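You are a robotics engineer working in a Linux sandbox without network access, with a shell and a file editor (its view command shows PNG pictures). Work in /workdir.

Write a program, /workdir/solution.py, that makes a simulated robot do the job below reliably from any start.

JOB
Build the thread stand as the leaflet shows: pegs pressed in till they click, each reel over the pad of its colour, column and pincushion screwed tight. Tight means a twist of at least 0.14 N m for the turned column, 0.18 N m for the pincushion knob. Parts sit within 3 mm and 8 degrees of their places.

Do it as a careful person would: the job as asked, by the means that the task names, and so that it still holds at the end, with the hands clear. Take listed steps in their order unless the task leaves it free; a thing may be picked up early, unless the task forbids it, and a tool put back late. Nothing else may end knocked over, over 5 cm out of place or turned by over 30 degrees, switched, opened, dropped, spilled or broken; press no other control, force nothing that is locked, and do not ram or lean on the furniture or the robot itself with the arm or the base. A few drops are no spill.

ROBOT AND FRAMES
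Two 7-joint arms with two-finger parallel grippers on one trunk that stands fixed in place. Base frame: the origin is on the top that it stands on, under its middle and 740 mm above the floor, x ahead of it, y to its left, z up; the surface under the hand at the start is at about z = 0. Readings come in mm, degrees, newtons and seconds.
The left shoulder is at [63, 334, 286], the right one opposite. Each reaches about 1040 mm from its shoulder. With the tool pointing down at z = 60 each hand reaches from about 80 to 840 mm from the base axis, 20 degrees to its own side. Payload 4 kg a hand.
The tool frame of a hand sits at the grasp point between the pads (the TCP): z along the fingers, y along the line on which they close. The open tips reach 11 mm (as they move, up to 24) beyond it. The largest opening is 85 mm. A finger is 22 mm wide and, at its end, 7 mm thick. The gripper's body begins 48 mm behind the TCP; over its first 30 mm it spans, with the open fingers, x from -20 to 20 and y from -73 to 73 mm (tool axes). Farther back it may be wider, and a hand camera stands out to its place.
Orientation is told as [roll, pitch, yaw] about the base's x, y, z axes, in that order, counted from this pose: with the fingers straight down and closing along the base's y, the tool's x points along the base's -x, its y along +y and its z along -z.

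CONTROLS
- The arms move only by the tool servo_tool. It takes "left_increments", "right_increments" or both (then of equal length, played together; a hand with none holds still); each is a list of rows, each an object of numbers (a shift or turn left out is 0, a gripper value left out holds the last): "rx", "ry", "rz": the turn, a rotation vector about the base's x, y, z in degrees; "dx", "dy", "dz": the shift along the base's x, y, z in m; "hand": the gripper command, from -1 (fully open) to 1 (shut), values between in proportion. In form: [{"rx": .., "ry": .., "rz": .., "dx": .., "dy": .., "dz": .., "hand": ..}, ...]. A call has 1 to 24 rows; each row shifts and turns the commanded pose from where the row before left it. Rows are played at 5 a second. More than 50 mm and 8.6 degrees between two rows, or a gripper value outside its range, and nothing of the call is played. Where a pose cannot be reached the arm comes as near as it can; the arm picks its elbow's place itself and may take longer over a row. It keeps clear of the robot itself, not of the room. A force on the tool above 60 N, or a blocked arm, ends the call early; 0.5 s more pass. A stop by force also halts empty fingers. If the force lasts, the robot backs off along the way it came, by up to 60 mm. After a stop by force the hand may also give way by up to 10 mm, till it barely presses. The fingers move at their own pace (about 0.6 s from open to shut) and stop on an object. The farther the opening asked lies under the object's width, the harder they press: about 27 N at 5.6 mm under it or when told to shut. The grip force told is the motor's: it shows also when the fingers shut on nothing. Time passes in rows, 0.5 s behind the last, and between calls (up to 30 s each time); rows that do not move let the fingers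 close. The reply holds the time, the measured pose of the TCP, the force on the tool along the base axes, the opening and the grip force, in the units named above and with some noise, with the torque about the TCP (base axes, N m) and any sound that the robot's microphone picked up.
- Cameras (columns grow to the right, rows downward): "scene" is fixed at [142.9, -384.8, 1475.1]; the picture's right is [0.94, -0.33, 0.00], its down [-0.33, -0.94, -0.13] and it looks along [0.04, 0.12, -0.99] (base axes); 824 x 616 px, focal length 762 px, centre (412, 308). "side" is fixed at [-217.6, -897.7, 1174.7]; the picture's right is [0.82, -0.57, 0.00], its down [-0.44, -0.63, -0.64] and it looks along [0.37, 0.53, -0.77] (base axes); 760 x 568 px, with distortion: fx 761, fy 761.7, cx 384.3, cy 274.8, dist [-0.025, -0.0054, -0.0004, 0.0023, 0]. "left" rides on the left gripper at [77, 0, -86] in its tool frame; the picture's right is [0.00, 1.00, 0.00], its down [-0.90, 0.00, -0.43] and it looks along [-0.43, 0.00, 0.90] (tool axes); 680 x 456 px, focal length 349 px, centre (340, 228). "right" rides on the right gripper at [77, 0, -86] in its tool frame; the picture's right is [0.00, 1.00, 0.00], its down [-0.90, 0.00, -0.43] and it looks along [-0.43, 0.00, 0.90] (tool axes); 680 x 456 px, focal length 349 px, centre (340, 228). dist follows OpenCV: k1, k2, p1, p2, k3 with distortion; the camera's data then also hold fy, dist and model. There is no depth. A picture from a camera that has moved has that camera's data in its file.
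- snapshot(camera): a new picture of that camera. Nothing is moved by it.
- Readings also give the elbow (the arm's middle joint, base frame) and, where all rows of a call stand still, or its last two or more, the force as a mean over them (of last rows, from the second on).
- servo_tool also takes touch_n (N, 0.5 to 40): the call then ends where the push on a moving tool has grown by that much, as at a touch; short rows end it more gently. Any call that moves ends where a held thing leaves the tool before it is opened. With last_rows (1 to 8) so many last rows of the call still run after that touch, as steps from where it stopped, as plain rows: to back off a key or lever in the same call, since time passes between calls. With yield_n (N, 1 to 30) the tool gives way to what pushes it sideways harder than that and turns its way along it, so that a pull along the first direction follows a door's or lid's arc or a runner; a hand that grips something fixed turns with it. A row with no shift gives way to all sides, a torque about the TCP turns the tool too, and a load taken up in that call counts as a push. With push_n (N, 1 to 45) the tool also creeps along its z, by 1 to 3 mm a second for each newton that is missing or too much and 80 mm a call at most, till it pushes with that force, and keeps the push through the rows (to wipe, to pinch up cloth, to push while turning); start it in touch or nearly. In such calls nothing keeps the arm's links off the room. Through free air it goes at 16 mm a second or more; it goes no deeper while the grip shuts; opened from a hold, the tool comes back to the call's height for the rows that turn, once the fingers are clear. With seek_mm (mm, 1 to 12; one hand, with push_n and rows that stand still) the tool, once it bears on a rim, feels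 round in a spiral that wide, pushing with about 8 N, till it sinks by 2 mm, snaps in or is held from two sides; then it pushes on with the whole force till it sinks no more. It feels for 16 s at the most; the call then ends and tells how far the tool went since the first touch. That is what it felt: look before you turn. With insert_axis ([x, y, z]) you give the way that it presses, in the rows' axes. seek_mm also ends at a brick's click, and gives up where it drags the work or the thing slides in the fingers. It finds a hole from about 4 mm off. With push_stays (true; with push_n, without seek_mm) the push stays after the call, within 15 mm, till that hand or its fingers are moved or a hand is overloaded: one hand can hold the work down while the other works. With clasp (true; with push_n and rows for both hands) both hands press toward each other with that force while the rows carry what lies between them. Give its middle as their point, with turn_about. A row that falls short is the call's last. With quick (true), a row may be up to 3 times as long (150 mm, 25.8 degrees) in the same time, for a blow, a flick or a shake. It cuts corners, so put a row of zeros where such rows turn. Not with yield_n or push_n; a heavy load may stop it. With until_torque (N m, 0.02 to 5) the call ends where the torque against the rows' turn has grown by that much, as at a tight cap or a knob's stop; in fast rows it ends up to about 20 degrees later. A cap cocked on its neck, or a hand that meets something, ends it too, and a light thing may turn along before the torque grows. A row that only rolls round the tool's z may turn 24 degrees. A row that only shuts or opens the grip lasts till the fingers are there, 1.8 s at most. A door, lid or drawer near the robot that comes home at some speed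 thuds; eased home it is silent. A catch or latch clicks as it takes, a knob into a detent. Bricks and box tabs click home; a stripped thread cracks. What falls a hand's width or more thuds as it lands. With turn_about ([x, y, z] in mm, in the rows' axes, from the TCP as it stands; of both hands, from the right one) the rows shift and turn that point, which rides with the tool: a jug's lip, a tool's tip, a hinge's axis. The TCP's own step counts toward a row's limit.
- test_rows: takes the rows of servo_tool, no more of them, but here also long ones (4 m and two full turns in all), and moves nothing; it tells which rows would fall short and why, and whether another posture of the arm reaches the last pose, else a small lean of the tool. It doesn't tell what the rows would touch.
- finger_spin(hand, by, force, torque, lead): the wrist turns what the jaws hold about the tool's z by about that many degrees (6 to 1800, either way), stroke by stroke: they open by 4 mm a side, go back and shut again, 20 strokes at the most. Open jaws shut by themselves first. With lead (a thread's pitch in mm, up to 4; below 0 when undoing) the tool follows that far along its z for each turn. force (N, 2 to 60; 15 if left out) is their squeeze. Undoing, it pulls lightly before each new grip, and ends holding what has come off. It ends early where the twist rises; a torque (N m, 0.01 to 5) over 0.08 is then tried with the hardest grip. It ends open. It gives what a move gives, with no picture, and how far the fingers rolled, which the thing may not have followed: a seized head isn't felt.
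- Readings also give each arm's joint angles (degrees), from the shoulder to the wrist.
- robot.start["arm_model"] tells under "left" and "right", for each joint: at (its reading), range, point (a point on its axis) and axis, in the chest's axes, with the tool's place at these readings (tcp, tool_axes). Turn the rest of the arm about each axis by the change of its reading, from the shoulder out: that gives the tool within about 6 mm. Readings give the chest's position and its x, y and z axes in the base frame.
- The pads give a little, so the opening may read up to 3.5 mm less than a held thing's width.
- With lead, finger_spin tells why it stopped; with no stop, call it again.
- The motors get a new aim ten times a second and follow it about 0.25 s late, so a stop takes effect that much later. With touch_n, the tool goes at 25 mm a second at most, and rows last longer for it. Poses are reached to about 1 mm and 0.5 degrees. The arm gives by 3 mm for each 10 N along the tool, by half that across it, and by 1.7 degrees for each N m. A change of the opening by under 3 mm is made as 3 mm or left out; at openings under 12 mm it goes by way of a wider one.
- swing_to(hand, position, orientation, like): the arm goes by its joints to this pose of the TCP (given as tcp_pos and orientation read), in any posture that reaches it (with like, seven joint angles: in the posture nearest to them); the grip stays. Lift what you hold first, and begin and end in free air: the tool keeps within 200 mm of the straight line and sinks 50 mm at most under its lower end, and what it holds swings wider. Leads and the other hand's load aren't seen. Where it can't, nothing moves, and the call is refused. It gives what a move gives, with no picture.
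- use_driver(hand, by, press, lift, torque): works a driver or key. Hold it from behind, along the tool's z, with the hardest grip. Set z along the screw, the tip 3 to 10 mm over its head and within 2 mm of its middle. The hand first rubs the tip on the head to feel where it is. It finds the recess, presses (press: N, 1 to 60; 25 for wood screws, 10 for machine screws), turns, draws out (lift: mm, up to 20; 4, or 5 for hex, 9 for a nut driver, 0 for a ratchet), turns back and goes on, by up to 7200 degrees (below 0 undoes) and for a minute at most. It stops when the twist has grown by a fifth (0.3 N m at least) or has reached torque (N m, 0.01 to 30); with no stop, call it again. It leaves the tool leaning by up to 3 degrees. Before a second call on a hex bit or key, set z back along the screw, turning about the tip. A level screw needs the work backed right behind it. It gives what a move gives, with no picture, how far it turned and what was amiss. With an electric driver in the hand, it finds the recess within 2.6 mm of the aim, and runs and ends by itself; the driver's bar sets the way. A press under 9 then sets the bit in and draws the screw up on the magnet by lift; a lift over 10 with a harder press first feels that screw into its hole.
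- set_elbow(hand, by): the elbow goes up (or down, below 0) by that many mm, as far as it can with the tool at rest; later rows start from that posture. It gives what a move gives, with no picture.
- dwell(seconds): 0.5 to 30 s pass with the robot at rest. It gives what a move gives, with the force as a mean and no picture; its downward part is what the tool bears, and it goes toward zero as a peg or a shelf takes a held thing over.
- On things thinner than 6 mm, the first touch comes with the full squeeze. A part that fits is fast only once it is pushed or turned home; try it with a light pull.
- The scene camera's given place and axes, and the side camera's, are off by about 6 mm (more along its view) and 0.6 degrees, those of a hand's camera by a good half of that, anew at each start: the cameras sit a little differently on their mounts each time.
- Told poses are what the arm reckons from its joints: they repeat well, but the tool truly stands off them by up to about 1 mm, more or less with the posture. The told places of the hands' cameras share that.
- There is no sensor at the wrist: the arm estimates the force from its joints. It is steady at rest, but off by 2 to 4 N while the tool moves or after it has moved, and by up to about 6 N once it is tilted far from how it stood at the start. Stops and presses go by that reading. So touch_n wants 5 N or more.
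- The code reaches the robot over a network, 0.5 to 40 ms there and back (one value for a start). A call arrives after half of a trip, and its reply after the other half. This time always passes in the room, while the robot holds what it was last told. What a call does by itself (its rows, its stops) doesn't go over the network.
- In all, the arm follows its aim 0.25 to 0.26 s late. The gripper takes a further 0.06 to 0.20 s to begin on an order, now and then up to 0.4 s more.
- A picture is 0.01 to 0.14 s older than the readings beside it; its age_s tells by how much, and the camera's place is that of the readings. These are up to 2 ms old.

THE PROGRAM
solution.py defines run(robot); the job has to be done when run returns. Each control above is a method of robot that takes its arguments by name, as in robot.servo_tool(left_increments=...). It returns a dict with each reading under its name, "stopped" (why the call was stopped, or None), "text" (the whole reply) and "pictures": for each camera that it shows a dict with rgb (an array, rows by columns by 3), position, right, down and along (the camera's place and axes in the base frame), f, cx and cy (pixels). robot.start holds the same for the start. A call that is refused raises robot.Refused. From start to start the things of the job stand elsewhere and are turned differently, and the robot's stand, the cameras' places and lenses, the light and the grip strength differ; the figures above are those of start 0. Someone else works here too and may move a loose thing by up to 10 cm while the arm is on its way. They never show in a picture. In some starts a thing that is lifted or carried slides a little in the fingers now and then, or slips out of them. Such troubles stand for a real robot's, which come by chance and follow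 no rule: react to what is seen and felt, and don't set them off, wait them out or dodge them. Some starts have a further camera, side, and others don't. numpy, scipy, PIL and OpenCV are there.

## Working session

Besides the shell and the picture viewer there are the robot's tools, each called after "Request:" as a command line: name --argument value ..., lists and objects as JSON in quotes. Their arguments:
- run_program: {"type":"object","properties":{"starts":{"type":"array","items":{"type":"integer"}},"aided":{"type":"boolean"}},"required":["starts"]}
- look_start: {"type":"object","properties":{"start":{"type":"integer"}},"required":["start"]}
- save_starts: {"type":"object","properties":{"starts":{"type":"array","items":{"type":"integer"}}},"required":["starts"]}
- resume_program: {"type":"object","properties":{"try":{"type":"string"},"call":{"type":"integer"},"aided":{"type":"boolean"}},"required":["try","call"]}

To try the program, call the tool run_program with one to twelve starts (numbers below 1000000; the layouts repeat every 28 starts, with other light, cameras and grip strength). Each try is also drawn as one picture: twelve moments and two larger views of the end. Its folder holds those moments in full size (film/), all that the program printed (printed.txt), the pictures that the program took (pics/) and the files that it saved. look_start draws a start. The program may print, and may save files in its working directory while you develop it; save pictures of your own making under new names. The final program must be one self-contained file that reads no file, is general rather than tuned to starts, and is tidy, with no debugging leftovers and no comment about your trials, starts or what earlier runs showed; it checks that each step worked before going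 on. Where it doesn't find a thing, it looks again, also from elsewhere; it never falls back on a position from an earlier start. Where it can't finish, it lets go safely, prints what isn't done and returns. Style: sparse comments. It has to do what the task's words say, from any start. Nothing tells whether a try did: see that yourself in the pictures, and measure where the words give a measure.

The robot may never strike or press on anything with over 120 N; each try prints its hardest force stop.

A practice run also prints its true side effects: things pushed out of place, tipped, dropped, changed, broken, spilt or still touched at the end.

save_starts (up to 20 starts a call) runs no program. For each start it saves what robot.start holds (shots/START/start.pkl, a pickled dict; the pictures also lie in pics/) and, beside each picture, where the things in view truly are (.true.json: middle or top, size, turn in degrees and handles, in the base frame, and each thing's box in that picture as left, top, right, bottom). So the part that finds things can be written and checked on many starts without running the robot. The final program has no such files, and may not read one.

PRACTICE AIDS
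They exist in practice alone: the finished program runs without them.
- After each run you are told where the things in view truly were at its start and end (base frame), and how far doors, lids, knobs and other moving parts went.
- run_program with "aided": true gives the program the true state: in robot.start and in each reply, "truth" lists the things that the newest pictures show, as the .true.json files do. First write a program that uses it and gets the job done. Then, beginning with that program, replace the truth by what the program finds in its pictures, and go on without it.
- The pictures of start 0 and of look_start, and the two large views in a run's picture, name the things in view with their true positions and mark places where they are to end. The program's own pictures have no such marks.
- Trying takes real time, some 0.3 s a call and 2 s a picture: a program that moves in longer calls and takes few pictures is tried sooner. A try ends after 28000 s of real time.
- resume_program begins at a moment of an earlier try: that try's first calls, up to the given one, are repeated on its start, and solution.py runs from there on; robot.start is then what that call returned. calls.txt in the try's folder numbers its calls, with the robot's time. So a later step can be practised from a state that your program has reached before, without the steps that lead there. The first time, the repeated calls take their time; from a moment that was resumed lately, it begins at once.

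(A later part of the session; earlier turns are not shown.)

```bash
cd /workdir; cat dev/p1_geom.py dev/p3_arm.py
```

```text
"""Builds the thread stand: five pegs, five reels, the column, the pin dish and the pincushion knob.

Lengths are in mm, angles in degrees. Every part is a solid of revolution, placed by the middle of its
underside (base) and its axis. A pose of a hand is a pair (TCP position, matrix of the tool's axes).
"""
import collections
import contextlib
import copy
import itertools

import cv2
import numpy as np
from scipy import ndimage
from scipy.optimize import linear_sum_assignment
from scipy.spatial.transform import Rotation

UP, SIDEWAYS = np.array([0.0, 0.0, 1.0]), np.array([0.0, 1.0, 0.0])
LEVEL = np.diag([-1.0, 1.0, -1.0])
DOWNWARD = np.diag([1.0, -1.0, -1.0])

COLOURS = ('red', 'yellow', 'green', 'blue', 'white')
BOARD_SIZE, BOARD_TOP = np.array([260.0, 270.0]), 8.0
FOOT_RADIUS, FOOT_TOP, STUD_TOP = 78.0, 22.0, 35.0
PAD_CIRCLE, PAD_TOP = 55.0, 32.0
PITCH = 1.25

# log red/green, log blue/green and log brightness over the table's; then the spreads of saturation, hue and brightness
MATERIALS = {
    'table': (-0.08, 0.00, -0.05, 0.02, 0.02, 0.30), 'tray': (-0.13, 0.15, 0.10, 0.025, 0.02, 0.30),
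    'wood': (0.18, -0.30, -0.10, 0.06, 0.03, 0.35), 'walnut': (0.15, -0.02, -0.75, 0.11, 0.09, 0.30),
    'brass': (0.22, -0.80, -0.15, 0.22, 0.06, 0.45), 'steel': (0.00, 0.03, -0.05, 0.04, 0.04, 0.40),
    'hole': (0.20, -0.30, -1.60, 0.40, 0.35, 0.50), 'red': (0.72, -0.06, -0.70, 0.24, 0.07, 0.35),
    'yellow': (0.20, -0.85, -0.50, 0.25, 0.05, 0.35), 'green': (-0.30, -0.40, -0.80, 0.16, 0.10, 0.35),
    'blue': (-0.18, 0.45, -0.80, 0.14, 0.09, 0.38), 'white': (0.04, -0.06, -0.10, 0.05, 0.03, 0.35),
    'red pad': (0.82, 0.00, -0.25, 0.18, 0.03, 0.25), 'yellow pad': (0.17, -0.93, 0.08, 0.22, 0.04, 0.20),
    'green pad': (-0.43, -0.39, -0.35, 0.13, 0.04, 0.25), 'blue pad': (-0.28, 0.52, -0.25, 0.11, 0.04, 0.22),
    'white pad': (0.00, 0.00, 0.38, 0.025, 0.025, 0.18)}


class Trouble(Exception):
    """A step did not work, but may on another attempt."""


class Stopped(Trouble):
    """An arm met something where free air was expected."""


class GiveUp(Exception):
    """The job cannot be finished."""


def unit(v):
    return v / np.linalg.norm(v, axis=-1, keepdims=True)


def about(axis, degrees):
    return Rotation.from_rotvec(np.multiply.outer(degrees, axis), degrees=True).as_matrix()


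def rotvec(R):
    return Rotation.from_matrix(R).as_rotvec(degrees=True)


def angle(a, b):
    return np.degrees(np.arccos(np.clip(np.dot(a, b), -1, 1)))


def wrap(degrees):
    return (degrees + 180) % 360 - 180


def heading(v):
    return np.degrees(np.arctan2(v[..., 1], v[..., 0]))


def flat(degrees):
    a = np.radians(degrees)
    return np.stack([np.cos(a), np.sin(a), np.zeros_like(a)], -1)


def gap(a, b):
    return np.linalg.norm((np.asarray(a) - b)[..., :2], axis=-1)


def frame(axis):
    """Axes whose z is the given one and whose y is level."""
    y = np.cross(UP, axis)
    y = unit(y) if np.linalg.norm(y) > 1e-6 else SIDEWAYS
    return np.column_stack([np.cross(y, axis), y, axis])


def align(a, b):
    """The smallest turn that takes direction a to direction b."""
    n = np.cross(a, b)
    return about(unit(n), angle(a, b)) if np.linalg.norm(n) > 1e-9 else np.eye(3)


class Shape:
    """Outline: (radius, height, material up to the next corner), from the underside out, up and in.

    key: the material to search for; lies: its tilt when on its side; seats: heights at which the pads can take it,
    the usual one first; width: what the jaws then read; leans: how far the tool may lean from its axis when upright.
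    """

    def __init__(self, outline, key=None, lies=None, seats=(), width=None, leans=(0,)):
        self.corners = np.array([c[:2] for c in outline], float)
        self.materials = [c[2] for c in outline[:-1]]
        self.radius, self.height = self.corners.max(0)
        self.key, self.lies = key, lies
        self.seats, self.width, self.leans, self.plain = seats, width, leans, self
        self.reversible = np.allclose(self.corners[::-1] * [1, -1] + [0, self.height], self.corners)
        slopes = heading(np.diff(self.corners, axis=0))
        self.rims = [corner for i, corner in enumerate(self.corners[1:-1])
                     if wrap(slopes[i + 1] - slopes[i]) > 38 or self.materials[i] != self.materials[i + 1]]
        self.cloud = self.surface(7.0)[0]
        self.patches = self.surface(np.clip(self.radius / 4, 3.0, 10.0))
        self.section = np.zeros((int(self.height * 5) + 5, int(self.radius * 5) + 5), np.uint8)
        cv2.fillPoly(self.section, [np.round(self.corners * 5 + [0, 1]).astype(np.int32)], 1)
        self.section = cv2.erode(self.section, np.ones((3, 3), np.uint8)).astype(bool)

    def endwise(self):
        """The same shape, as the jaws take it by its two ends."""
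        shape = copy.copy(self)
        shape.width = self.height
        return shape

    def contains(self, local):
        rows, columns = self.section.shape
        return self.section[np.clip(local[..., 2] * 5 + 1.5, 0, rows - 1).astype(int),
                            np.minimum(np.hypot(local[..., 0], local[..., 1]) * 5 + 0.5, columns - 1).astype(int)]

    def surface(self, step):
        """Points, normals, areas and material numbers, about a step apart."""
        out = []
        for i, (a, b) in enumerate(zip(self.corners, self.corners[1:])):
            length = np.linalg.norm(b - a)
            rings = int(np.ceil(length / step))
            out_r, out_z = (b - a)[::-1] * [1, -1] / length
            for k in range(rings):
                r, z = a + (b - a) * (k + 0.5) / rings
                n = max(6, int(2 * np.pi * r / step))
                ring = flat((np.arange(n) + k % 2 / 2) * 360 / n)
                out.append((ring * r + UP * z, ring * out_r + UP * out_z, np.full(n, 2 * np.pi * r * length / rings / n),
                            np.full(n, list(MATERIALS).index(self.materials[i]))))
        return [np.concatenate(column) for column in zip(*out)]


def reel_shape(colour):
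    return Shape([(0, 0.8, 'hole'), (4.3, 0.8, 'wood'), (16, 0, 'wood'), (16, 5, 'wood'), (14.8, 5, colour), (14.8, 41, 'wood'),
                  (16, 41, 'wood'), (16, 46, 'wood'), (4.3, 45.2, 'hole'), (0, 45.2, None)],
                 key=colour, lies=90.0, seats=(32, 23, 39, 16), width=32, leans=(0, 10, 20, 30, 37, 41, 45, 60))


PEG = Shape([(0, 0, 'wood'), (2.8, 0, 'wood'), (4, 1.2, 'wood'), (4, 66.8, 'wood'), (2.8, 68, 'wood'), (0, 68, None)],
            key='wood', lies=90.0, seats=(54, 34, 41, 47, 61), width=8, leans=(0, 10, 20, 30, 40))
SOCKET = Shape([(0, 0, 'wood'), (9.5, 0, 'wood'), (9.5, 16, 'wood'), (5.1, 16, 'hole'), (0, 16, None)])
COLUMN = Shape([(0, 0, 'walnut'), (11.8, 0, 'walnut'), (11.8, 16, 'walnut'), (8.8, 22, 'walnut'), (8.8, 45, 'walnut'),
                (12.2, 52, 'walnut'), (12.2, 85, 'walnut'), (3.9, 85, 'steel'), (3.9, 109, 'steel'), (0, 109, None)],
               key='walnut', lies=90.0, seats=(72, 58, 65, 80, 8), width=24.7, leans=(0, 10, 20, 30))
DISH = Shape([(0, 0, 'hole'), (4.1, 0, 'brass'), (48, 0, 'brass'), (48, 9, 'brass'), (45, 9, 'brass'), (45, 3, 'brass'),
              (12, 3, 'brass'), (12, 16, 'brass'), (4.1, 16, 'hole'), (0, 16, None)],
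             key='brass', seats=(12,), width=24, leans=(0, 8, 15))
KNOB = Shape([(0, 0, 'walnut'), (14.7, 0, 'walnut'), (14.7, 12, 'walnut'), (17.6, 12, 'walnut'), (17.6, 21.5, 'red'),
              (23.2, 33, 'red'), (19.8, 45, 'red'), (9.5, 49.5, 'red'), (0, 50, None)],
             key='red', lies=76.0, seats=(35,), width=46, leans=(0, 10, 20))
DISC = Shape([(0, 0, 'walnut'), (77.6, 0, 'walnut'), (77.6, 18.5, 'walnut'), (71, FOOT_TOP, 'walnut'), (3.9, FOOT_TOP, 'steel'),
              (3.9, STUD_TOP, 'steel'), (0, STUD_TOP, None)], key='walnut')
PLINTH = Shape([(0, 0, 'steel'), (46, 0, 'steel'), (46, 37, 'steel'), (0, 37, None)])
REELS = {c: reel_shape(c) for c in COLOURS}
PADS = {c: Shape([(0, 0, c), (19.6, 0, c), (19.6, 10, c + ' pad'), (4.1, 9.2, 'hole'), (0, 9.2, None)]) for c in COLOURS}


class Thing:
    def __init__(self, name, shape, base, axis=UP):
        self.name, self.shape = name, shape
        self.base, self.axis = np.array(base, float), np.array(axis, float)

    def at(self, base, axis=None):
        return Thing(self.name, self.shape, base, self.axis if axis is None else axis)

    def carried(self, pose):
        return self.at(pose[0] + pose[1] @ self.base, pose[1] @ self.axis)

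    def relative(self, pose):
        return self.at((self.base - pose[0]) @ pose[1], self.axis @ pose[1])

    def flipped(self):
        return self.at(self.top, -self.axis)

    @property
    def top(self):
        return self.base + self.axis * self.shape.height

    @property
    def middle(self):
        return self.base + self.axis * self.shape.height / 2

    @property
    def tilt(self):
        return angle(self.axis, UP)

    def cloud(self):
        return self.base + self.shape.cloud @ frame(self.axis).T

    def hides(self, points, eye):
        """Which of the points lie behind this thing, seen from the eye."""
        axes = frame(self.axis)
        local, rays = (points - self.base) @ axes, unit(eye - points) @ axes
        reach = np.hypot(self.shape.radius, self.shape.height / 2)
        offset = UP * self.shape.height / 2 - local
        nearest = (offset * rays).sum(1)
        hidden = ((offset ** 2).sum(1) - nearest ** 2 < reach ** 2) & (nearest > -reach)
        steps = np.maximum(nearest[hidden] - reach, 0.8)[:, None] + np.arange(0, 2 * reach, 1.5)
        hidden[hidden] = self.shape.contains(local[hidden, None] + rays[hidden, None] * steps[..., None]).any(1)
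        return hidden

    def contour(self, place, step):
        """Points and tangents of the rims and of the outline, seen from a place."""
        axes, shape = frame(self.axis), self.shape
        eye = (place - self.base) @ axes
        points, tangents = [], []
        for r, z in shape.rims:
            n = int(np.clip(2 * np.pi * r / step, 10, 72))
            turns = (np.arange(n) + 0.5) * 360 / n
            points.append(flat(turns) * r + UP * z)
            tangents.append(flat(turns + 90))
        for a, b in zip(shape.corners, shape.corners[1:]):
            dr, dz = b - a
            cosine = (a[0] + dr / dz * (eye[2] - a[1])) / max(np.hypot(*eye[:2]), 1e-6) if dz > 2 else 1
            if abs(cosine) < 0.97:
                n = int(np.ceil(dz / step))
                r, z = (a + (b - a) * ((np.arange(n) + 0.5) / n)[:, None]).T
                for out in flat(heading(eye) + np.degrees(np.arccos(cosine)) * np.array([1, -1])):
                    points.append(out * r[:, None] + UP * z[:, None])
                    tangents.append(np.tile(unit(out * dr + UP * dz), (n, 1)))
        return self.base + np.concatenate(points) @ axes.T, np.concatenate(tangents) @ axes.T


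class Board:
    """A board's middle on the table and the heading of its first side. It can be fitted like a thing."""

    def __init__(self, base, turn, size=BOARD_SIZE):
        self.base = self.middle = np.array(base, float)
        self.turn, self.axis, self.half = turn, flat(turn), np.asarray(size) / 2
        self.axes = about(UP, turn)[:, :2]
        self.corners = self.base + (np.array([[1, 1], [-1, 1], [-1, -1], [1, -1]]) * self.half) @ self.axes.T

    def covers(self, points, margin):
        return (abs((points - self.base) @ self.axes) < self.half + margin).all(-1)

    def hides(self, points, eye):
        return np.zeros(len(points), bool)

    def contour(self, place, step):
        points, tangents = [], []
        for a, b in zip(self.corners, np.roll(self.corners, -1, 0)):
            for height in (BOARD_TOP, 0.0)[:1 + (np.cross(place - a, b - a)[2] > 0)]:
                points.append(np.linspace(a, b, int(self.half[0] / step) + 3)[1:-1] + UP * height)
                tangents.append(np.tile(unit(b - a), (len(points[-1]), 1)))
        return np.concatenate(points), np.concatenate(tangents)


class Foot:
    """The foot's middle on the table and the heading of its first pad."""

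    def __init__(self, base, turn):
        self.base, self.turn = np.array(base, float), turn

    def place(self, colour=None):
        if colour is None:
            return self.base.copy()
        return self.base + PAD_CIRCLE * flat(self.turn + 72.0 * COLOURS.index(colour))

    def pieces(self):
        pads = [Thing(c + ' pad', PADS[c], self.place(c) + UP * FOOT_TOP) for c in COLOURS]
        return [Thing('foot', DISC, self.base)] + pads


# ---------------------------------------------------------------- arms

UPPER_ARM, FOREARM, WRIST = 420.8, 314.3, 309.5
JAW_SPAN = 85.0


def tip_reach(opening):
    """How far the fingertips lie beyond the TCP."""
    return np.sqrt(57.0 ** 2 - (opening / 2 - 5.5) ** 2) - 33.0


def hand_boxes(opening, closing_to=None):
    """Low and high corners, in tool axes with y mirrored, of the room that fingers, body and camera take."""
    closing_to = opening if closing_to is None else closing_to
    inner, outer, tip, back = closing_to / 2, opening / 2, tip_reach(closing_to), tip_reach(opening)
    boxes = np.array([[-11, inner, back - 18, 11, outer + 8, tip],
                      [-12, inner, back - 40, 12, outer + 16, back - 18],
                      [-20, inner, -50, 20, outer + 31, back - 40],
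                      [-20, 0, -78, 20, max(outer + 31, 60), -48],
                      [-44, 0, -130, 44, 62, -78],
                      [-47, 0, -350, 47, 47, -130],
                      [30, 0, -122, 105, 25, -66],
                      [30, 0, -205, 85, 50, -140]], float)
    return boxes[:, :3], boxes[:, 3:]


def box_corners(box):
    low, high = np.asarray(box)[..., None, :]
    return low + np.array(list(itertools.product((0, 1), repeat=3))) * (high - low)


def box_distance(points, boxes):
    """Distance of points in tool axes to each box."""
    q = np.concatenate([points[:, :1], np.abs(points[:, 1:2]), points[:, 2:]], 1)[:, None]
    return np.linalg.norm(np.maximum(np.maximum(boxes[0] - q, q - boxes[1]), 0), axis=2)


def upright(point, turn):
    """The pose with the fingers straight down and the camera toward the given heading."""
    return np.array(point, float), about(UP, float(turn)) @ DOWNWARD


def tube(a, b, radius, step=18.0):
    a, b = np.array(a, float), np.array(b, float)
    ring = flat(np.linspace(0, 360, int(6.3 * radius / step), endpoint=False)) @ frame(unit(b - a)).T * radius
    line = np.linspace(a, b, int(np.linalg.norm(b - a) / step) + 2)
    return (line[:, None] + ring).reshape(-1, 3)


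def trunk(arms, snug=False):
    """The robot's fixed parts, as convex clouds: with some room to spare, or snug and without their plinths."""
    plate = np.mgrid[-110:76:15.4, -30:31:15, 85:131:15].reshape(3, -1).T
    low, radii, step = (PLINTH.height, [PLINTH.radius + 0.5] * 3, 7.0) if snug else (0.0, (52, 52, 48), 18.0)
    tops = [arm.shoulder + UP * 50 for arm in arms] + [UP * 85]
    posts = [tube([*top[:2], low], top, radius, step) for top, radius in zip(tops, radii)]
    return posts + [plate, tube([0, 0, 130], [-150, 0, 800], 24)]


class Link:
    """The robot's calls, with its newest readings and whether a click has been heard."""

    def __init__(self, robot):
        self.robot, self.now, self.clicked = robot, dict(robot.start), False

    def call(self, name, **arguments):
        reply = getattr(self.robot, name)(**arguments)
        self.now.update(reply)
        self.clicked |= any(line.startswith('heard') and ('snap' in line or 'click' in line) for line in reply['text'].splitlines())
        return reply


class Arm:
    def __init__(self, link, name):
        self.link, self.name = link, name
        self.side = 1 if name == 'left' else -1
        chest = np.array(link.now['chest position'])
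        self.shoulder = np.append(link.now['arm_model'][name]['point'][0][:2], 0) + chest
        self.posts = self.shoulder * [[1, 1, 0], [1, -1, 0], [0, 0, 0]]
        self.aim = self.pose
        self.opening = self.read('width')
        self.held = None
        self.parked = False

    def read(self, what):
        return np.array(self.link.now[f'{self.name}_{what}'], float)

    @property
    def pose(self):
        return self.read('tcp_pos'), Rotation.from_euler('xyz', self.read('orientation'), degrees=True).as_matrix() @ LEVEL

    def posture(self, p, R):
        """Joint angles with the elbow straight up, and where the elbow and wrist then lie."""
        wrist = p - WRIST * R[..., 2]
        w = wrist - self.shoulder
        r, d = np.hypot(w[..., 0], w[..., 1]), np.linalg.norm(w, axis=-1)
        bend = 180 - np.degrees(np.arccos(np.clip((UPPER_ARM ** 2 + FOREARM ** 2 - d ** 2) / (2 * UPPER_ARM * FOREARM), -1, 1)))
        lean = np.degrees(np.arctan2(r, w[..., 2]) - np.arccos(np.clip((UPPER_ARM ** 2 + d ** 2 - FOREARM ** 2) / (2 * UPPER_ARM * d), -1, 1)))
        turn = about(UP, heading(w))
        M = np.swapaxes(turn @ about(SIDEWAYS, lean + bend), -1, -2) @ R
        q5, q7 = heading(M[..., 2]), wrap(np.degrees(np.arctan2(M[..., 2, 1], -M[..., 2, 0])) - 180)
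        q6 = np.degrees(np.arccos(np.clip(M[..., 2, 2], -1, 1)))
        s = self.side
        joints = np.stack([-s * heading(w), lean, 0 * lean, bend, s * q5, q6, s * q7], -1)
        return joints, self.shoulder + UPPER_ARM * (turn @ about(SIDEWAYS, lean))[..., 2], wrist

    def body(self, pose=None):
        """Upper arm, forearm, wrist and hand as convex clouds, at a pose or as they are now."""
        p, R = pose or self.pose
        _, elbow, wrist = self.posture(p, R)
        elbow = elbow if pose else self.read('elbow')
        hand = np.mgrid[-45:106:15, -60:61:15, -205:25:19].reshape(3, -1).T
        hand = hand[(hand[:, 0] < 25) | (hand[:, 2] < -65)]
        return [tube(self.shoulder, elbow, 55), tube(elbow, wrist, 55), tube(wrist, p - 130 * R[:, 2], 50), p + hand @ R.T]

    def strain(self, p, R):
        """A cost that grows toward the joints' limits and is infinite beyond them."""
        q, _, wrist = self.posture(p, R)
        slack = np.stack([140 - abs(q[..., 0]), q[..., 1] + 25, 143 - q[..., 3], q[..., 3] - 23, 110 - abs(q[..., 4]),
                          q[..., 5] - 10, 113 - q[..., 5], 165 - abs(q[..., 6]), gap(wrist, self.shoulder) / 4 - 25], -1)
        scale = np.array([20, 10, 5, 10, 30, 8, 8, 25, 10])
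        return np.where(slack.min(-1) > 0, np.exp(-np.maximum(slack, 0) / scale).sum(-1), np.inf)

    def by_post(self, point):
        """From 0, away from the posts of the arms and the mast, to 1 right beside one."""
        return np.clip((100 - gap(point, self.posts).min()) / 10, 0, 1)

    def way(self, pose):
        """The direction from which the open fingers come: from above along their faces, beside a post along their length."""
        R, share = pose[1], self.by_post(pose[0])
        return unit((1 - share) * unit(UP - R[:, 1] * R[2, 1]) - share * R[:, 2])

    def polar(self, pose):
        """The wrist's distance and heading from the shoulder, the TCP's height, the tool's two tilts and its roll."""
        p, R = pose
        w = p - WRIST * R[:, 2] - self.shoulder
        local = about(UP, -heading(w)) @ R
        tilt = align(-UP, local[:, 2])
        return np.array([np.hypot(*w[:2]), heading(w), p[2], *rotvec(tilt)[:2], heading((tilt.T @ local)[:, 0])])

    def from_polar(self, v):
        R = about(UP, v[1]) @ Rotation.from_rotvec([v[3], v[4], 0], degrees=True).as_matrix() @ about(UP, v[5]) @ DOWNWARD
        p = self.shoulder + v[0] * flat(v[1]) + WRIST * R[:, 2]
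        return np.array([p[0], p[1], v[2]]), R

    def arc(self, a, b):
        """Poses from a to b along which the wrist goes round the shoulder and no joint winds up."""
        def between(t):
            v = start + (end - start) * t
            half = np.radians(np.clip(end[1] - start[1], -140, 140)) / 2
            v[0] = max(v[0] * np.cos(half) / np.cos((2 * t - 1) * half), min(v[0], 280))
            return self.from_polar(v)

        start, end = self.polar(a), self.polar(b)
        fine = [between(t) for t in np.linspace(0, 1, 13)]
        steps = [max(np.linalg.norm(q[0] - p[0]) / 42, np.linalg.norm(rotvec(q[1] @ p[1].T)) / 7.5, 1e-6) for p, q in zip(fine, fine[1:])]
        count = np.cumsum([0] + steps)
        marks = np.linspace(0, count[-1], int(np.ceil(count[-1])) + 1)[1:]
        return [between(t) for t in np.interp(marks, count, np.linspace(0, 1, 13))]

    @staticmethod
    def line(a, b, step=45.0, turn=8.0):
        shift, spin = b[0] - a[0], rotvec(b[1] @ a[1].T)
        n = int(np.ceil(max(np.linalg.norm(shift) / step, np.linalg.norm(spin) / turn, 1e-6)))
        return [(a[0] + shift * k / n, Rotation.from_rotvec(spin * k / n, degrees=True).as_matrix() @ a[1]) for k in range(1, n + 1)]

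    def rows(self, poses):
        return [dict(zip(('dx', 'dy', 'dz', 'rx', 'ry', 'rz'), map(float, [*(b[0] - a[0]) / 1000, *rotvec(b[1] @ a[1].T)])))
                for a, b in zip([self.aim] + poses, poses)]

    def can_follow(self, poses):
        keys = [poses[i] for i in np.unique(np.linspace(0, len(poses) - 1, 24).round().astype(int))]
        try:
            return 'fall short' not in self.link.call('test_rows', **{self.name + '_increments': self.rows(keys)})['text']
        except self.link.robot.Refused:
            return False

    def follow(self, poses, opening=None, **options):
        """Plays the poses; returns why it stopped early, or None."""
        self.parked = False
        poses = [pose for a, b in zip([self.aim] + poses, poses) for pose in self.line(a, b, 49.0, 8.4)]
        for i in range(0, len(poses), 24):
            rows = self.rows(poses[i:i + 24])
            if opening is not None:
                self.opening = opening
                rows[0]['hand'] = float(np.clip(1 - 2 * opening / JAW_SPAN, -1, 1))
            stopped = self.link.call('servo_tool', **{self.name + '_increments': rows}, **options)['stopped']
            self.aim = self.pose if stopped or 'push_n' in options else poses[i:i + 24][-1]
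            if stopped:
                return stopped
        return None

    def travel(self, poses, opening=None):
        """Goes through free air and comes to rest; on a long way it halts now and then to keep the elbow up."""
        if len(poses) > 24:
            for i in range(0, len(poses), 8):
                self.travel(poses[i:i + 8], opening)
                if np.linalg.norm(self.read('elbow') - self.posture(*self.aim)[1]) > 80:
                    self.link.call('set_elbow', hand=self.name, by=200)
            return
        stopped = self.follow(poses + poses[-1:], opening)
        if stopped:
            raise Stopped(f'the {self.name} arm {stopped.split(";")[0]}')
        miss = np.linalg.norm(self.pose[0] - poses[-1][0])
        if miss > 2.5 or np.linalg.norm(rotvec(self.pose[1] @ poses[-1][1].T)) > 1.5:
            self.aim = self.pose
            if miss > 25 or self.follow(self.line(self.aim, poses[-1]) + poses[-1:]) or np.linalg.norm(self.pose[0] - poses[-1][0]) > 4:
                self.aim = self.pose
                raise Trouble(f'the {self.name} arm fell short')

    def shifted(self, by):
        return self.aim[0] + by, self.aim[1]

    def settle(self, pose, point, within=0.3):
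        """Trims the aim until a point fixed in the tool is measured to lie where it would at the pose."""
        for _ in range(3):
            p, R = self.pose
            miss = pose[0] + pose[1] @ point - p - R @ point
            if np.linalg.norm(miss * [1, 1, 0.4]) < within:
                return
            self.follow([self.shifted(np.clip(miss, -6, 6))])

    def jaws(self, opening):
        self.follow([self.aim], opening)
        for _ in range(2):
            if abs(self.read('width') - opening) < 2.5 or (opening == 0 and self.read('grasp_force') > 12):
                break
            self.follow([self.aim] * 2)
        return float(self.read('width'))

    @staticmethod
    def grips(shape, width):
        return shape.width - (6 if shape is KNOB else 4) < width < shape.width + 3

    def spin(self, **arguments):
        reply = self.link.call('finger_spin', hand=self.name, **arguments)
        self.aim, self.opening = self.pose, float(self.read('width'))
        return reply

    def swing(self, pose):
        """Takes the pose with the elbow up, whatever the posture was."""
        self.link.call('swing_to', hand=self.name, position=pose[0].tolist(), like=self.posture(*pose)[0].tolist(),
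                       orientation=Rotation.from_matrix(pose[1] @ LEVEL).as_euler('xyz', degrees=True).tolist())
        self.aim = pose if np.linalg.norm(self.pose[0] - pose[0]) < 2.5 else self.pose

    def unwind(self):
        """Rolls the hand back from the end of its range."""
        p, R = self.aim
        roll = self.read('joint angles')[6]
        if abs(roll) > 120:
            self.follow([(p, R @ about(UP, -self.side * roll * share)) for share in (0.35, 0.7, 0.7)])

    def straighten(self):
        """Brings the elbow back up, since it drifts as the arm moves."""
        drift = abs(self.read('joint angles') - self.posture(*self.aim)[0]).max()
        if drift > 30 and self.aim[0][2] > 215 and not self.held:
            with contextlib.suppress(self.link.robot.Refused):
                return self.swing(self.aim)
        if 30 < drift < 85:
            self.link.call('set_elbow', hand=self.name, by=200)
```

```bash
cd /workdir; cat dev/p4_plan.py; cat dev/stage2.py; cat dev/dbg.py
```

```text
# ---------------------------------------------------------------- planning

SPINS = np.arange(0.0, 360.0, 15.0)
LYING_SPINS = (0.0, 15.0, 165.0, 180.0, 195.0, 345.0)
LEAFLET_SLOPE = 0.5


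class Room:
    """What one arm has to keep clear of: the ground, the things but one and the rest of the robot."""

    def __init__(self, arm, ground, robot, things, without=None):
        self.arm, self.ground, self.robot = arm, ground, np.concatenate(robot)
        # Lowered a little, so that fingertips may come close over what a part lies on.
        self.things = np.concatenate([thing.cloud() for thing in things if thing is not without]) - UP * 1.7
        self.walls = np.array([ground.far, -ground.right - 10, ground.left - 10])
        x, y, _ = np.concatenate([thing.cloud() for thing in things]).T
        self.limits = np.clip(np.max([x - ground.bay(y), -y, y], 1) + 5, self.walls, self.walls + [40, 90, 90])

    def clearance(self, pose, opening, closing_to=None, held=None):
        """The least room that the hand, and what it holds, has left after the margins."""
        p, R = pose
        boxes = hand_boxes(opening, closing_to)
        corners = p + box_corners([boxes[0] * [1, 0, 1] - boxes[1] * [0, 1, 0], boxes[1]]) @ R.T
        rest = corners[1:].reshape(-1, 3)
        tips = p + np.mgrid[-11:12:11, -1:2:2, 0:1].reshape(3, -1).T @ np.diag([1, boxes[1][0, 1], 0]) @ R.T + boxes[1][0, 2] * R[:, 2]
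        room = [10 * (tips[:, 2] - self.ground.height(tips) - 0.8).min() + 2, (rest[:, 2] - self.ground.height(rest, 30)).min() - 2,
                self.inside(corners, self.limits)]
        for cloud, margin in ((self.things, np.array([2.5, 3, 4, 5, 6, 8, 7, 8])), (self.robot, 10)):
            local = (cloud - p) @ R
            local = local[(abs(local[:, :2]) < 140).all(1) & (local[:, 2] < 60)]
            if len(local):
                room.append((box_distance(local, boxes) - margin).min())
        if held is not None:
            load = held.carried(pose)
            local = (np.concatenate([self.things, self.robot]) - load.middle) @ frame(load.axis)
            out = np.maximum([np.hypot(*local[:, :2].T) - load.shape.radius, abs(local[:, 2]) - load.shape.height / 2], 0)
            room += [np.hypot(*out).min() - 8, load.cloud()[:, 2].min() - BOARD_TOP - 6, self.inside(load.cloud(), self.limits)]
        return min(room)

    def inside(self, points, limits):
        """The least distance to the leaflet's slope and the right and left walls."""
        x, y, z = points.reshape(-1, 3).T
        ahead = x - np.maximum(LEAFLET_SLOPE * np.minimum(z, 300), self.ground.bay(y))
        return (limits - np.max([ahead, -y, y], 1)).min()

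    def fits(self, poses):
        """Whether the joints allow the poses, one after the other, with the links inside the room."""
        p, R = (np.array(column) for column in zip(*poses))
        q, elbow, wrist = self.arm.posture(p, R)
        return (np.isfinite(self.arm.strain(p, R)).all() and (abs(np.diff(q, axis=0)) < 60).all()
                and self.inside(np.stack([elbow, wrist]), self.walls) > 45)

    def route(self, a, b, opening, held=None):
        """A free way from a to b: across at the lowest height that will do, else by a detour; None if there is none."""
        ends = [(pose[0], min(self.clearance(pose, opening, held=held) - 0.5, 0)) for pose in (a, b)]

        def free(poses):
            margins = (min(8, *(least + np.linalg.norm(pose[0] - p) / 5 for p, least in ends)) for pose in poses)
            return self.fits(poses) and all(self.clearance(pose, opening, held=held) > margin for pose, margin in zip(poses, margins))

        def through(stops):
            legs = [self.arm.arc(p, q) for p, q in zip(stops, stops[1:])]
            return [pose for leg in legs for pose in leg + leg[-1:]][:-1]

        if ends[1][1] < -2:
            return None
        first = max(min(a[0][2], 220), b[0][2])
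        for height in np.arange(first, first + 90, 22):
            stops = [(np.append(pose[0][:2], height), pose[1]) for pose in (a, b)]
            legs = [Arm.line(a, stops[0]), self.arm.arc(*stops), Arm.line(stops[1], b)]
            if height < 311 and all(free(leg) for leg in legs):
                return [pose for leg in legs for pose in leg + leg[-1:]][:-1]
        stops = self.detour(a, b, lambda p, q: free(self.arm.arc(p, q)))
        return stops and through(stops)

    def detour(self, a, b, joined):
        """Stops between a and b, found by growing branches from both ends toward easy postures."""
        chance, trees = np.random.default_rng(0), ([[a]], [[b]])
        for k in range(240):
            tree, facing = trees[k % 2], trees[1 - k % 2]
            branch = tree[chance.integers(len(tree))]
            v = self.arm.polar(branch[-1])
            v += (np.array([430, v[1], 215, 0, 0, v[5]]) - v) * chance.random(6) * 0.8 + chance.normal(size=6) * [35, 9, 20, 6, 6, 20]
            stop = self.arm.from_polar(v)
            if v[2] < 310 and joined(branch[-1], stop):
                tree.append(branch + [stop])
                for other in (facing[0], facing[chance.integers(len(facing))]):
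                    if joined(stop, other[-1]):
                        return (tree[-1] + other[::-1])[::1 - 2 * (k % 2)]
        return None

    def shaft(self, pose, way, length, opening, closing_to=None):
        """The clearance along a straight approach that ends at the pose; below zero if it is not free."""
        poses = [(pose[0] + way * s, pose[1]) for s in np.linspace(0, length, int(length / 22) + 2)]
        room = self.clearance(pose, opening, closing_to)
        if room < 0 or not self.fits(poses):
            return -1.0
        return min([room] + [self.clearance(q, opening) for q in poses[1:]])

    def placings(self, held, target):
        """Free poses that put the held part where the target is, with their costs and spins, the easiest first."""
        found = []
        for spin in SPINS if target.tilt < 50 or abs(held.axis[1]) > 0.7 else LYING_SPINS:
            pose = set_down(held, target, spin)
            cost = float(self.arm.strain(*pose)) + abs(self.arm.posture(*pose)[0][6]) / 300
            if np.isfinite(cost) and pose[1][2, 2] < -0.4:
                room = self.shaft(pose, UP, rise(held), Grasp.opening(held.shape), held.shape.width)
                if room >= 0:
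                    found.append((cost + np.exp(-room / 4), spin, pose))
        return sorted(found, key=lambda entry: entry[0])

    def side_grasps(self, thing, leans, seats, skews=(None,)):
        down = thing.tilt > 50 and thing.shape.lies
        flips = (False, True) if thing.shape.reversible and down else (False,)
        choices = itertools.product(flips, seats, LYING_SPINS if down else SPINS, both_ways(leans), skews)
        return self.free_grasps([Grasp(self.arm, thing, *choice) for choice in choices], thing)

    def end_grasps(self, thing):
        skews = (0, -6, 6) if thing.shape is PEG else (0, -12, 12)
        choices = itertools.product((False, True), (0, -6, 6, -9, 9), both_ways((0, 15, 30, 37, 41, 45, 60)), skews)
        return self.free_grasps([EndGrasp(self.arm, thing, *choice) for choice in choices if thing.shape.reversible], thing)

    def free_grasps(self, grasps, thing, most=24):
        """The grasps that have room, with their costs and poses, roughly the easiest first."""
        found, arm = [], self.arm
        for grasp in grasps if self.inside(thing.cloud(), self.limits) > 0 else []:
            pose, holds = grasp.reach(thing, self.ground)
            if holds and pose[1][2, 2] < -0.4:
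                cost = float(arm.strain(*pose)) + abs(arm.posture(*pose)[0][6]) / 300 + angle(-pose[1][:, 2], UP) / 100
                if np.isfinite(cost):
                    found.append((cost + grasp.cost + 3 * abs(pose[1][2, 1]) * (thing.tilt > 50), grasp, pose))
        free, counts = [], collections.Counter()
        for cost, grasp, pose in sorted(found, key=lambda entry: entry[0]):
            if len(free) < most and counts[grasp.lean, grasp.seat] < 4:
                room = self.shaft(pose, arm.way(pose), rise(thing), grasp.gape, grasp.shape.width)
                if room >= 0:
                    counts[grasp.lean, grasp.seat] += 1
                    free.append((cost + np.exp(-room / 4), grasp, pose))
        return free

    def transfers(self, grasps, thing, targets, most=8):
        """The grasps that serve a target, each with its best target and their joint cost."""
        found, options = [], {}
        for cost, grasp, pose in grasps:
            key = type(grasp), grasp.lean, grasp.seat
            if key not in options:
                held = grasp.hold(thing, pose)
                options[key] = [(option, target) for target in targets for option in self.placings(held, target)[:4]]
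            if options[key]:
                costs = [own + np.linalg.norm(rotvec(R @ pose[1].T)) / 300 + gap(p, pose[0]) / 700 for (own, _, (p, R)), _ in options[key]]
                found.append((cost + min(costs), grasp, options[key][int(np.argmin(costs))][1]))
                if len(found) >= most:
                    break
        return found


class Grasp:
    """A way to take a part: where along its axis, the turn about that axis, and the tool's lean from it.

    With a skew the jaws open no wider than needed, go close to the boards, stand askew to a lying part and turn it
    as they shut.
    """

    def __init__(self, arm, thing, flip, seat, spin, lean, skew):
        self.arm, self.shape = arm, thing.shape
        self.flip, self.seat, self.spin, self.lean, self.skew = flip, seat, spin, lean, skew or 0
        self.axes = frame(self.orient(thing).axis) @ about(UP, spin)
        self.gape = self.opening(thing.shape) if skew is None else thing.shape.width + 8 + 0.55 * abs(skew)
        self.margin = 6.0 if skew is None else 1.2
        self.cost = abs(self.skew) / 20 + (abs(abs(lean) - 45) / 50 if thing.tilt > 50 else abs(lean) / 25)

    def orient(self, thing):
        return thing.flipped() if self.flip else thing

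    def fingertips(self, p, R):
        """The corners of both fingertips, from shut to open."""
        tip, spread = tip_reach(self.shape.width), np.linspace(self.shape.width / 2, self.gape / 2 + 8, 3)
        return p + np.array([[[[x, side * y, tip] for x in (-11, 11)] for side in (-1, 1)] for y in spread]) @ R.T

    def reach(self, thing, ground):
        """The hand's pose, kept off what the part rests on, and whether the pads then reach far enough to hold."""
        thing, shape = self.orient(thing), self.shape
        R = about(UP, self.skew) @ align(self.axes[:, 2], thing.axis) @ self.axes @ about(SIDEWAYS, -self.lean) @ DOWNWARD
        seat = thing.base + thing.axis * self.seat
        p = seat - R[:, 2] * (tip_reach(shape.width) - 12)
        tips = self.fingertips(p, R)
        if thing.tilt > 50 and shape.lies:
            lift = max((np.maximum(ground.height(tips, self.margin), seat[2] - shape.width / 2) + 1.0 - tips[..., 2]).max(), 0)
            return (p + UP * lift, R), seat[2] - tips[0, :, :, 2].min(1).max() - lift > min(shape.width / 4, 3)
        back = max((ground.height(tips, self.margin) + 1.0 - tips[..., 2]).max() / max(-R[2, 2], 0.3), 0)
        if shape is DISH:
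            back = max(back, (4.5 - (tips - thing.base) @ thing.axis).max())
        elif abs(self.lean) >= 30:
            back = max(back, 7.5 * self.arm.by_post(seat))
        return (p - R[:, 2] * back, R), back < 8

    def pose(self, thing, ground):
        return self.reach(thing, ground)[0]

    def hold(self, thing, pose):
        """The part in the tool's axes, once the jaws have centred it."""
        part = self.orient(thing).relative(pose)
        axis = unit(part.axis * [1, 0, 1])
        return part.at((part.base + part.axis * self.seat) * [1, 0, 1] - axis * self.seat, axis)

    @staticmethod
    def opening(shape):
        return shape.width + (18 if shape is KNOB else 13)


class EndGrasp(Grasp):
    """Takes a lying part by its ends; the seat lies to one side of its axis, and the tool leans round that axis."""

    def __init__(self, arm, thing, flip, seat, lean, skew):
        super().__init__(arm, thing, flip, seat, 0.0, lean, skew)
        self.shape = thing.shape.endwise()
        self.gape, self.cost = self.shape.width + 10 + 0.5 * abs(skew), (abs(seat) + abs(skew)) / 20

    def reach(self, thing, ground):
        y, tip = about(UP, self.skew) @ self.orient(thing).axis, tip_reach(self.shape.width)
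        down = unit(y * y[2] - UP)
        z = about(y, self.lean) @ down
        R = np.column_stack([np.cross(y, z), y, z])
        p = thing.middle - z * (tip - 12) + np.cross(y, down) * self.seat
        tips = self.fingertips(p, R)
        floor = np.maximum(ground.height(tips, self.margin), thing.middle[2] - thing.shape.radius - 34 * abs(y[2]))
        p = p + UP * max((floor + 1.0 - tips[..., 2]).max(), 0)
        x, _, z = (thing.middle - p) @ R
        return (p, R), min(tip - z, 11 - abs(x)) > 1.8

    def hold(self, thing, pose):
        middle = (thing.middle - pose[0]) @ pose[1] * [1, 0, 1]
        return Thing(thing.name, self.shape, middle - SIDEWAYS * self.shape.height / 2, SIDEWAYS)


def both_ways(leans):
    return sorted({side * lean for side in (1, -1) for lean in leans})


def rise(thing):
    """How far above its grasp the hand looks at a part, and lifts it to."""
    return 75.0 if thing.shape in (PEG, COLUMN) else 65.0


def set_down(held, target, spin):
    """The pose that puts the held part where the target is, with the hand turned by spin about the part."""
    R = frame(target.axis) @ about(UP, spin) @ DOWNWARD @ align(held.axis, -UP)
    return target.base - R @ held.base, R

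# ---- staging beside the leaflet
def _true(name):
    t = [t for t in _S['truth'] if (name.split()[0] + ' cotton' if 'reel' in name else name) in t['name']]
    return [(u['centre'], u['tilt']) for u in t if u['centre'][0] > 380]
def _get(self, step, far=False):
    for k in range(6):
        try:
            if self.lost: self.survey()
            for a in self.arms:
                if a.held: self.put_aside(a)
            mine = [p for p in self.scene.loose if p[0].name == step.name]
            if far:
                print('   seen', [(p[0].middle.round().tolist(), round(p[0].tilt)) for p in mine if p[0].middle[0] > 380], len(mine))
                if step.shape is PEG:
                    self.scene.loose = [p for p in self.scene.loose if p not in mine or p[0].middle[0] > self.scene.ground.far]; self.scene.sockets += [p[1] for p in mine if len(p) > 1]
            return self.fetch(step)
        except (Trouble, self.link.robot.Refused) as e:
            print('   setback', e); self.recover()
def _bays(g):
    y = CELLS[0, :, 1]; ins = (y > g.right) & (y < g.left); op = (g.bays > 0) & ins; full = (g.bays > 160) & ins
    return 'far %.0f walls %.0f %.0f open %s full %s' % (g.far, g.right, g.left, y[np.flatnonzero(np.diff(op.astype(int)))], y[np.flatnonzero(np.diff(full.astype(int)))])
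def _stage(self):
    rng = np.random.default_rng(); self.unfold()
    self.scene.open_steps = lambda: STAGES[1]
    self.survey(); self.survey(); print(_bays(self.scene.ground))
    for n, step in enumerate([STAGES[0][0], STAGES[0][1], STAGES[2][0], STAGES[0][2], STAGES[2][0]]):
      try:
        self.scene.open_steps = lambda: [step]
        if self.lost: self.survey()
        g = self.scene.ground
        parts = [p for p in self.scene.loose if p[0].name == step.name and p[0].tilt < 20 and (len(p) > 1 or step.shape is not PEG)]
        if not parts: print('no part'); continue
        part = parts[rng.integers(len(parts))]
        rooms = [self.room(x, part[0]) for x in self.arms]
        free = [sum((r.side_grasps(part[0], (l,), step.shape.seats[:1]) for l in ((0, 20) if step.shape is PEG else (40, 50, 60))), []) for r in rooms]
        for _ in range(150):
            spot = np.array([g.far + rng.uniform(35, 150), rng.uniform(g.right + 60, g.left - 60), 0])
            if not g.holds(spot, 35) or any(gap(spot, o.middle) < 90 for o in self.scene.things()): continue
            t = lying(step.name, step.shape, rng.uniform(0, 360)); t = t.at(t.base + spot + UP * 5)
            if step.shape is PEG: t = Thing('peg', PEG, spot + UP * 2, about(flat(rng.uniform(0, 360)), 20.) @ UP)
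            plan = [(part, gr, t) for r, f in zip(rooms, free) for _, gr, _ in r.transfers(f, part[0], [t], 3)]
            if not plan: continue
            self.options = lambda step: plan
            try: got = self.pick_up(step)
            finally: del self.options
            if got: break
        else: print('no staging', step.name); continue
        if not self.put_down(got[0], t): print('not laid'); self.put_aside(got[0]); continue
        print('case', n, step.name, spot.round(), 'heading', round(heading(t.axis))); LOG('CASE', n)
        self.scene.ground.bays = 0 * g.bays; self.surveys = 0; self.last_seen = []
        self.lost = True; t0 = self.link.now['time_s']; arm = _get(self, step, True)
        print('   ->', 'fetched' if arm else 'FAILED', '%.0f s' % (self.link.now['time_s'] - t0))
        if arm: self.put_aside(arm)
      except (Trouble, self.link.robot.Refused) as e:
        print('   staging', e); self.recover(); self.lost = True
Job.build = _stage


# ---- development log
import os, pickle, traceback, time as _time
np.set_printoptions(precision=1, suppress=True, linewidth=200)
_log = open('log.txt', 'w', buffering=1)
_S = dict(link=None, truth=[], n=0)
def LOG(*a): print('[%.0f]' % _S['link'].now['time_s'], *a, file=_log)
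_call = Link.call
def _c(self, name, **k):
    _S['link'] = self
    r = _call(self, name, **k)
    if name != 'test_rows': _S['n'] += 1
    if name == 'snapshot':
        _S['truth'] = r.get('truth') or []; _S['pic'] = _S.get('pic', 0) + 1
        LOG('   pic', _S['pic'], k['camera'])
    heard = [l for l in r['text'].splitlines() if l.startswith('heard')]
    h = k.get('hand') or next((x.split('_')[0] for x in k if x.endswith('increments')), None)
    if name == 'test_rows':
        if 'fall short' in r['text'] or not _S.get('tr'): LOG('   test_rows', r['text'][:300].replace('\n', ' | ')); _S['tr'] = 1
    elif h and (r['stopped'] or heard or name != 'servo_tool' or len(k) > 1):
        LOG('   #%d' % _S['n'], name, h[0], {a: b for a, b in k.items() if 'incr' not in a and a not in ('hand', 'like', 'position', 'orientation')}, np.array(r[h + '_tcp_pos']), 'F', np.array(r[h + '_ft_force']), 'Tz %.2f' % r[h + '_torque'][2], 'w', r[h + '_width'], (r['stopped'] or '')[:75], heard or '',
            [l for l in r['text'].splitlines() if l.startswith(('fingers', 'strokes', 'stopped:'))] if name == 'finger_spin' else '')
    return r
Link.call = _c
def _tr(thing):
    key = {'peg': 'peg', 'column': 'column', 'dish': 'dish', 'knob': 'knob', 'foot': 'foot'}.get(thing.name, thing.name.split()[0] + ' cotton')
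    c = [t for t in _S['truth'] if key in t['name']]
    mid = thing.middle
    if not c: return '%s %s t%.1f' % (thing.name, mid, thing.tilt)
    t = min(c, key=lambda t: np.linalg.norm(np.array(t['centre']) - mid))
    return '%s %s t%.1f err %s tt%d' % (thing.name, mid, thing.tilt, mid - t['centre'], t['tilt'])
def _wrap(owner, name, after=None, before=None):
    f = owner[name] if isinstance(owner, dict) else getattr(owner, name)
    def g(*a, **k):
        if before: before(*a, **k)
        r = f(*a, **k)
        if after: after(r, *a, **k)
        return r
    if isinstance(owner, dict): owner[name] = g
    else: setattr(owner, name, g)
_G = run.__globals__
_fit = fit
def _f(*a, **k):
    r = _fit(*a, **k); _S.setdefault('sup', []).append(round(float(r[1]), 2)); return r
_G['fit'] = _f
def _sup():
    s = _S.get('sup', []); _S['sup'] = []; return s[-12:]
_wrap(_G, 'best_refit', lambda r, *a: LOG('  refit', _tr(r[0][0]), 'S%.2f' % r[1], 'moved', r[0][0].middle - a[0][0].middle, len(_sup())))
_wrap(_G, 'fit_held', lambda r, held, view, *a: LOG('  held', _tr(r[0].carried(view.pose)), 'base', r[0].base, 'was', held.base, 'tilt %.1f' % heading(np.array([-r[0].axis[2], r[0].axis[0]])), 'S%.2f' % r[1], len(_sup())))
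_wrap(_G, 'fit_height', lambda r, *a: LOG('  height %.1f' % r[0].base[2], _tr(r[0]), _sup()))
_wrap(Scene, 'fit_foot', lambda r, s, *a, **k: LOG('  foot', _tr(s.foot.pieces()[0]), 'turn %.1f' % s.foot.turn, _sup()), lambda *a, **k: _sup())
_wrap(Scene, 'find_foot', lambda r, s, *a, **k: LOG('  foot found', r, r and _tr(s.foot.pieces()[0]), _sup()), lambda *a, **k: _sup())
_wrap(Job, 'calibrate', lambda r, j, arm: LOG('  trim', arm.name, j.eyes[arm].trim, _sup()))
_wrap(Scene, 'find_parts', lambda r, s, *a: LOG('  parts', len(s.loose), *['%s%s/%.0f%s' % (p.part.name[:3], p.part.middle.round().astype(int).tolist(), p.part.tilt, '' if p.clear else '?%.2f' % p.support) for p in r[::-1]], 'ground', s.ground.right, s.ground.left, s.ground.far, len(_sup())))
_wrap(Job, 'install', before=lambda j, step: LOG('STEP', step, 'call', _S['n']))
_wrap(Job, 'survey', before=lambda j: LOG('SURVEY', 'call', _S['n']))
_wrap(Job, 'close_in', before=lambda j, g, p: LOG(' grasp', g.arm.name, 'spin', g.spin, 'lean', g.lean, g.flip, g.seat, 'q', g.arm.read('joint angles').round()))
_wrap(Job, 'carry', lambda r, j, arm, t, c: LOG(' carried', t.base, 'spin', r, 'w', arm.read('width'), 'q', arm.read('joint angles').round()))
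_wrap(Job, 'press', before=lambda j, arm, s, f: LOG(' press', arm.name, f))
_wrap(Job, 'regrip', before=lambda j, arm, s: LOG(' regrip'))
_wrap(Job, 'put_down', before=lambda j, arm, t: LOG(' put_down', t.base, t.axis))
_wrap(Room, 'route', lambda r, room, a, b, *x, **k: r is None and LOG('   no route', room.arm.name, a[0], b[0]))
_wrap(Job, 'recover', before=lambda j: LOG('TROUBLE', traceback.format_exc().splitlines()[-1], [l.split(', ')[-1] for l in traceback.format_exc().splitlines() if 'File' in l]))
_run = run
def run(robot):
    t0 = _time.time()
    try: _run(robot)
    except Exception: print(traceback.format_exc()[-900:])
    print('sim %.0f s, real %.0f s' % (_S['link'].now['time_s'], _time.time() - t0))
```

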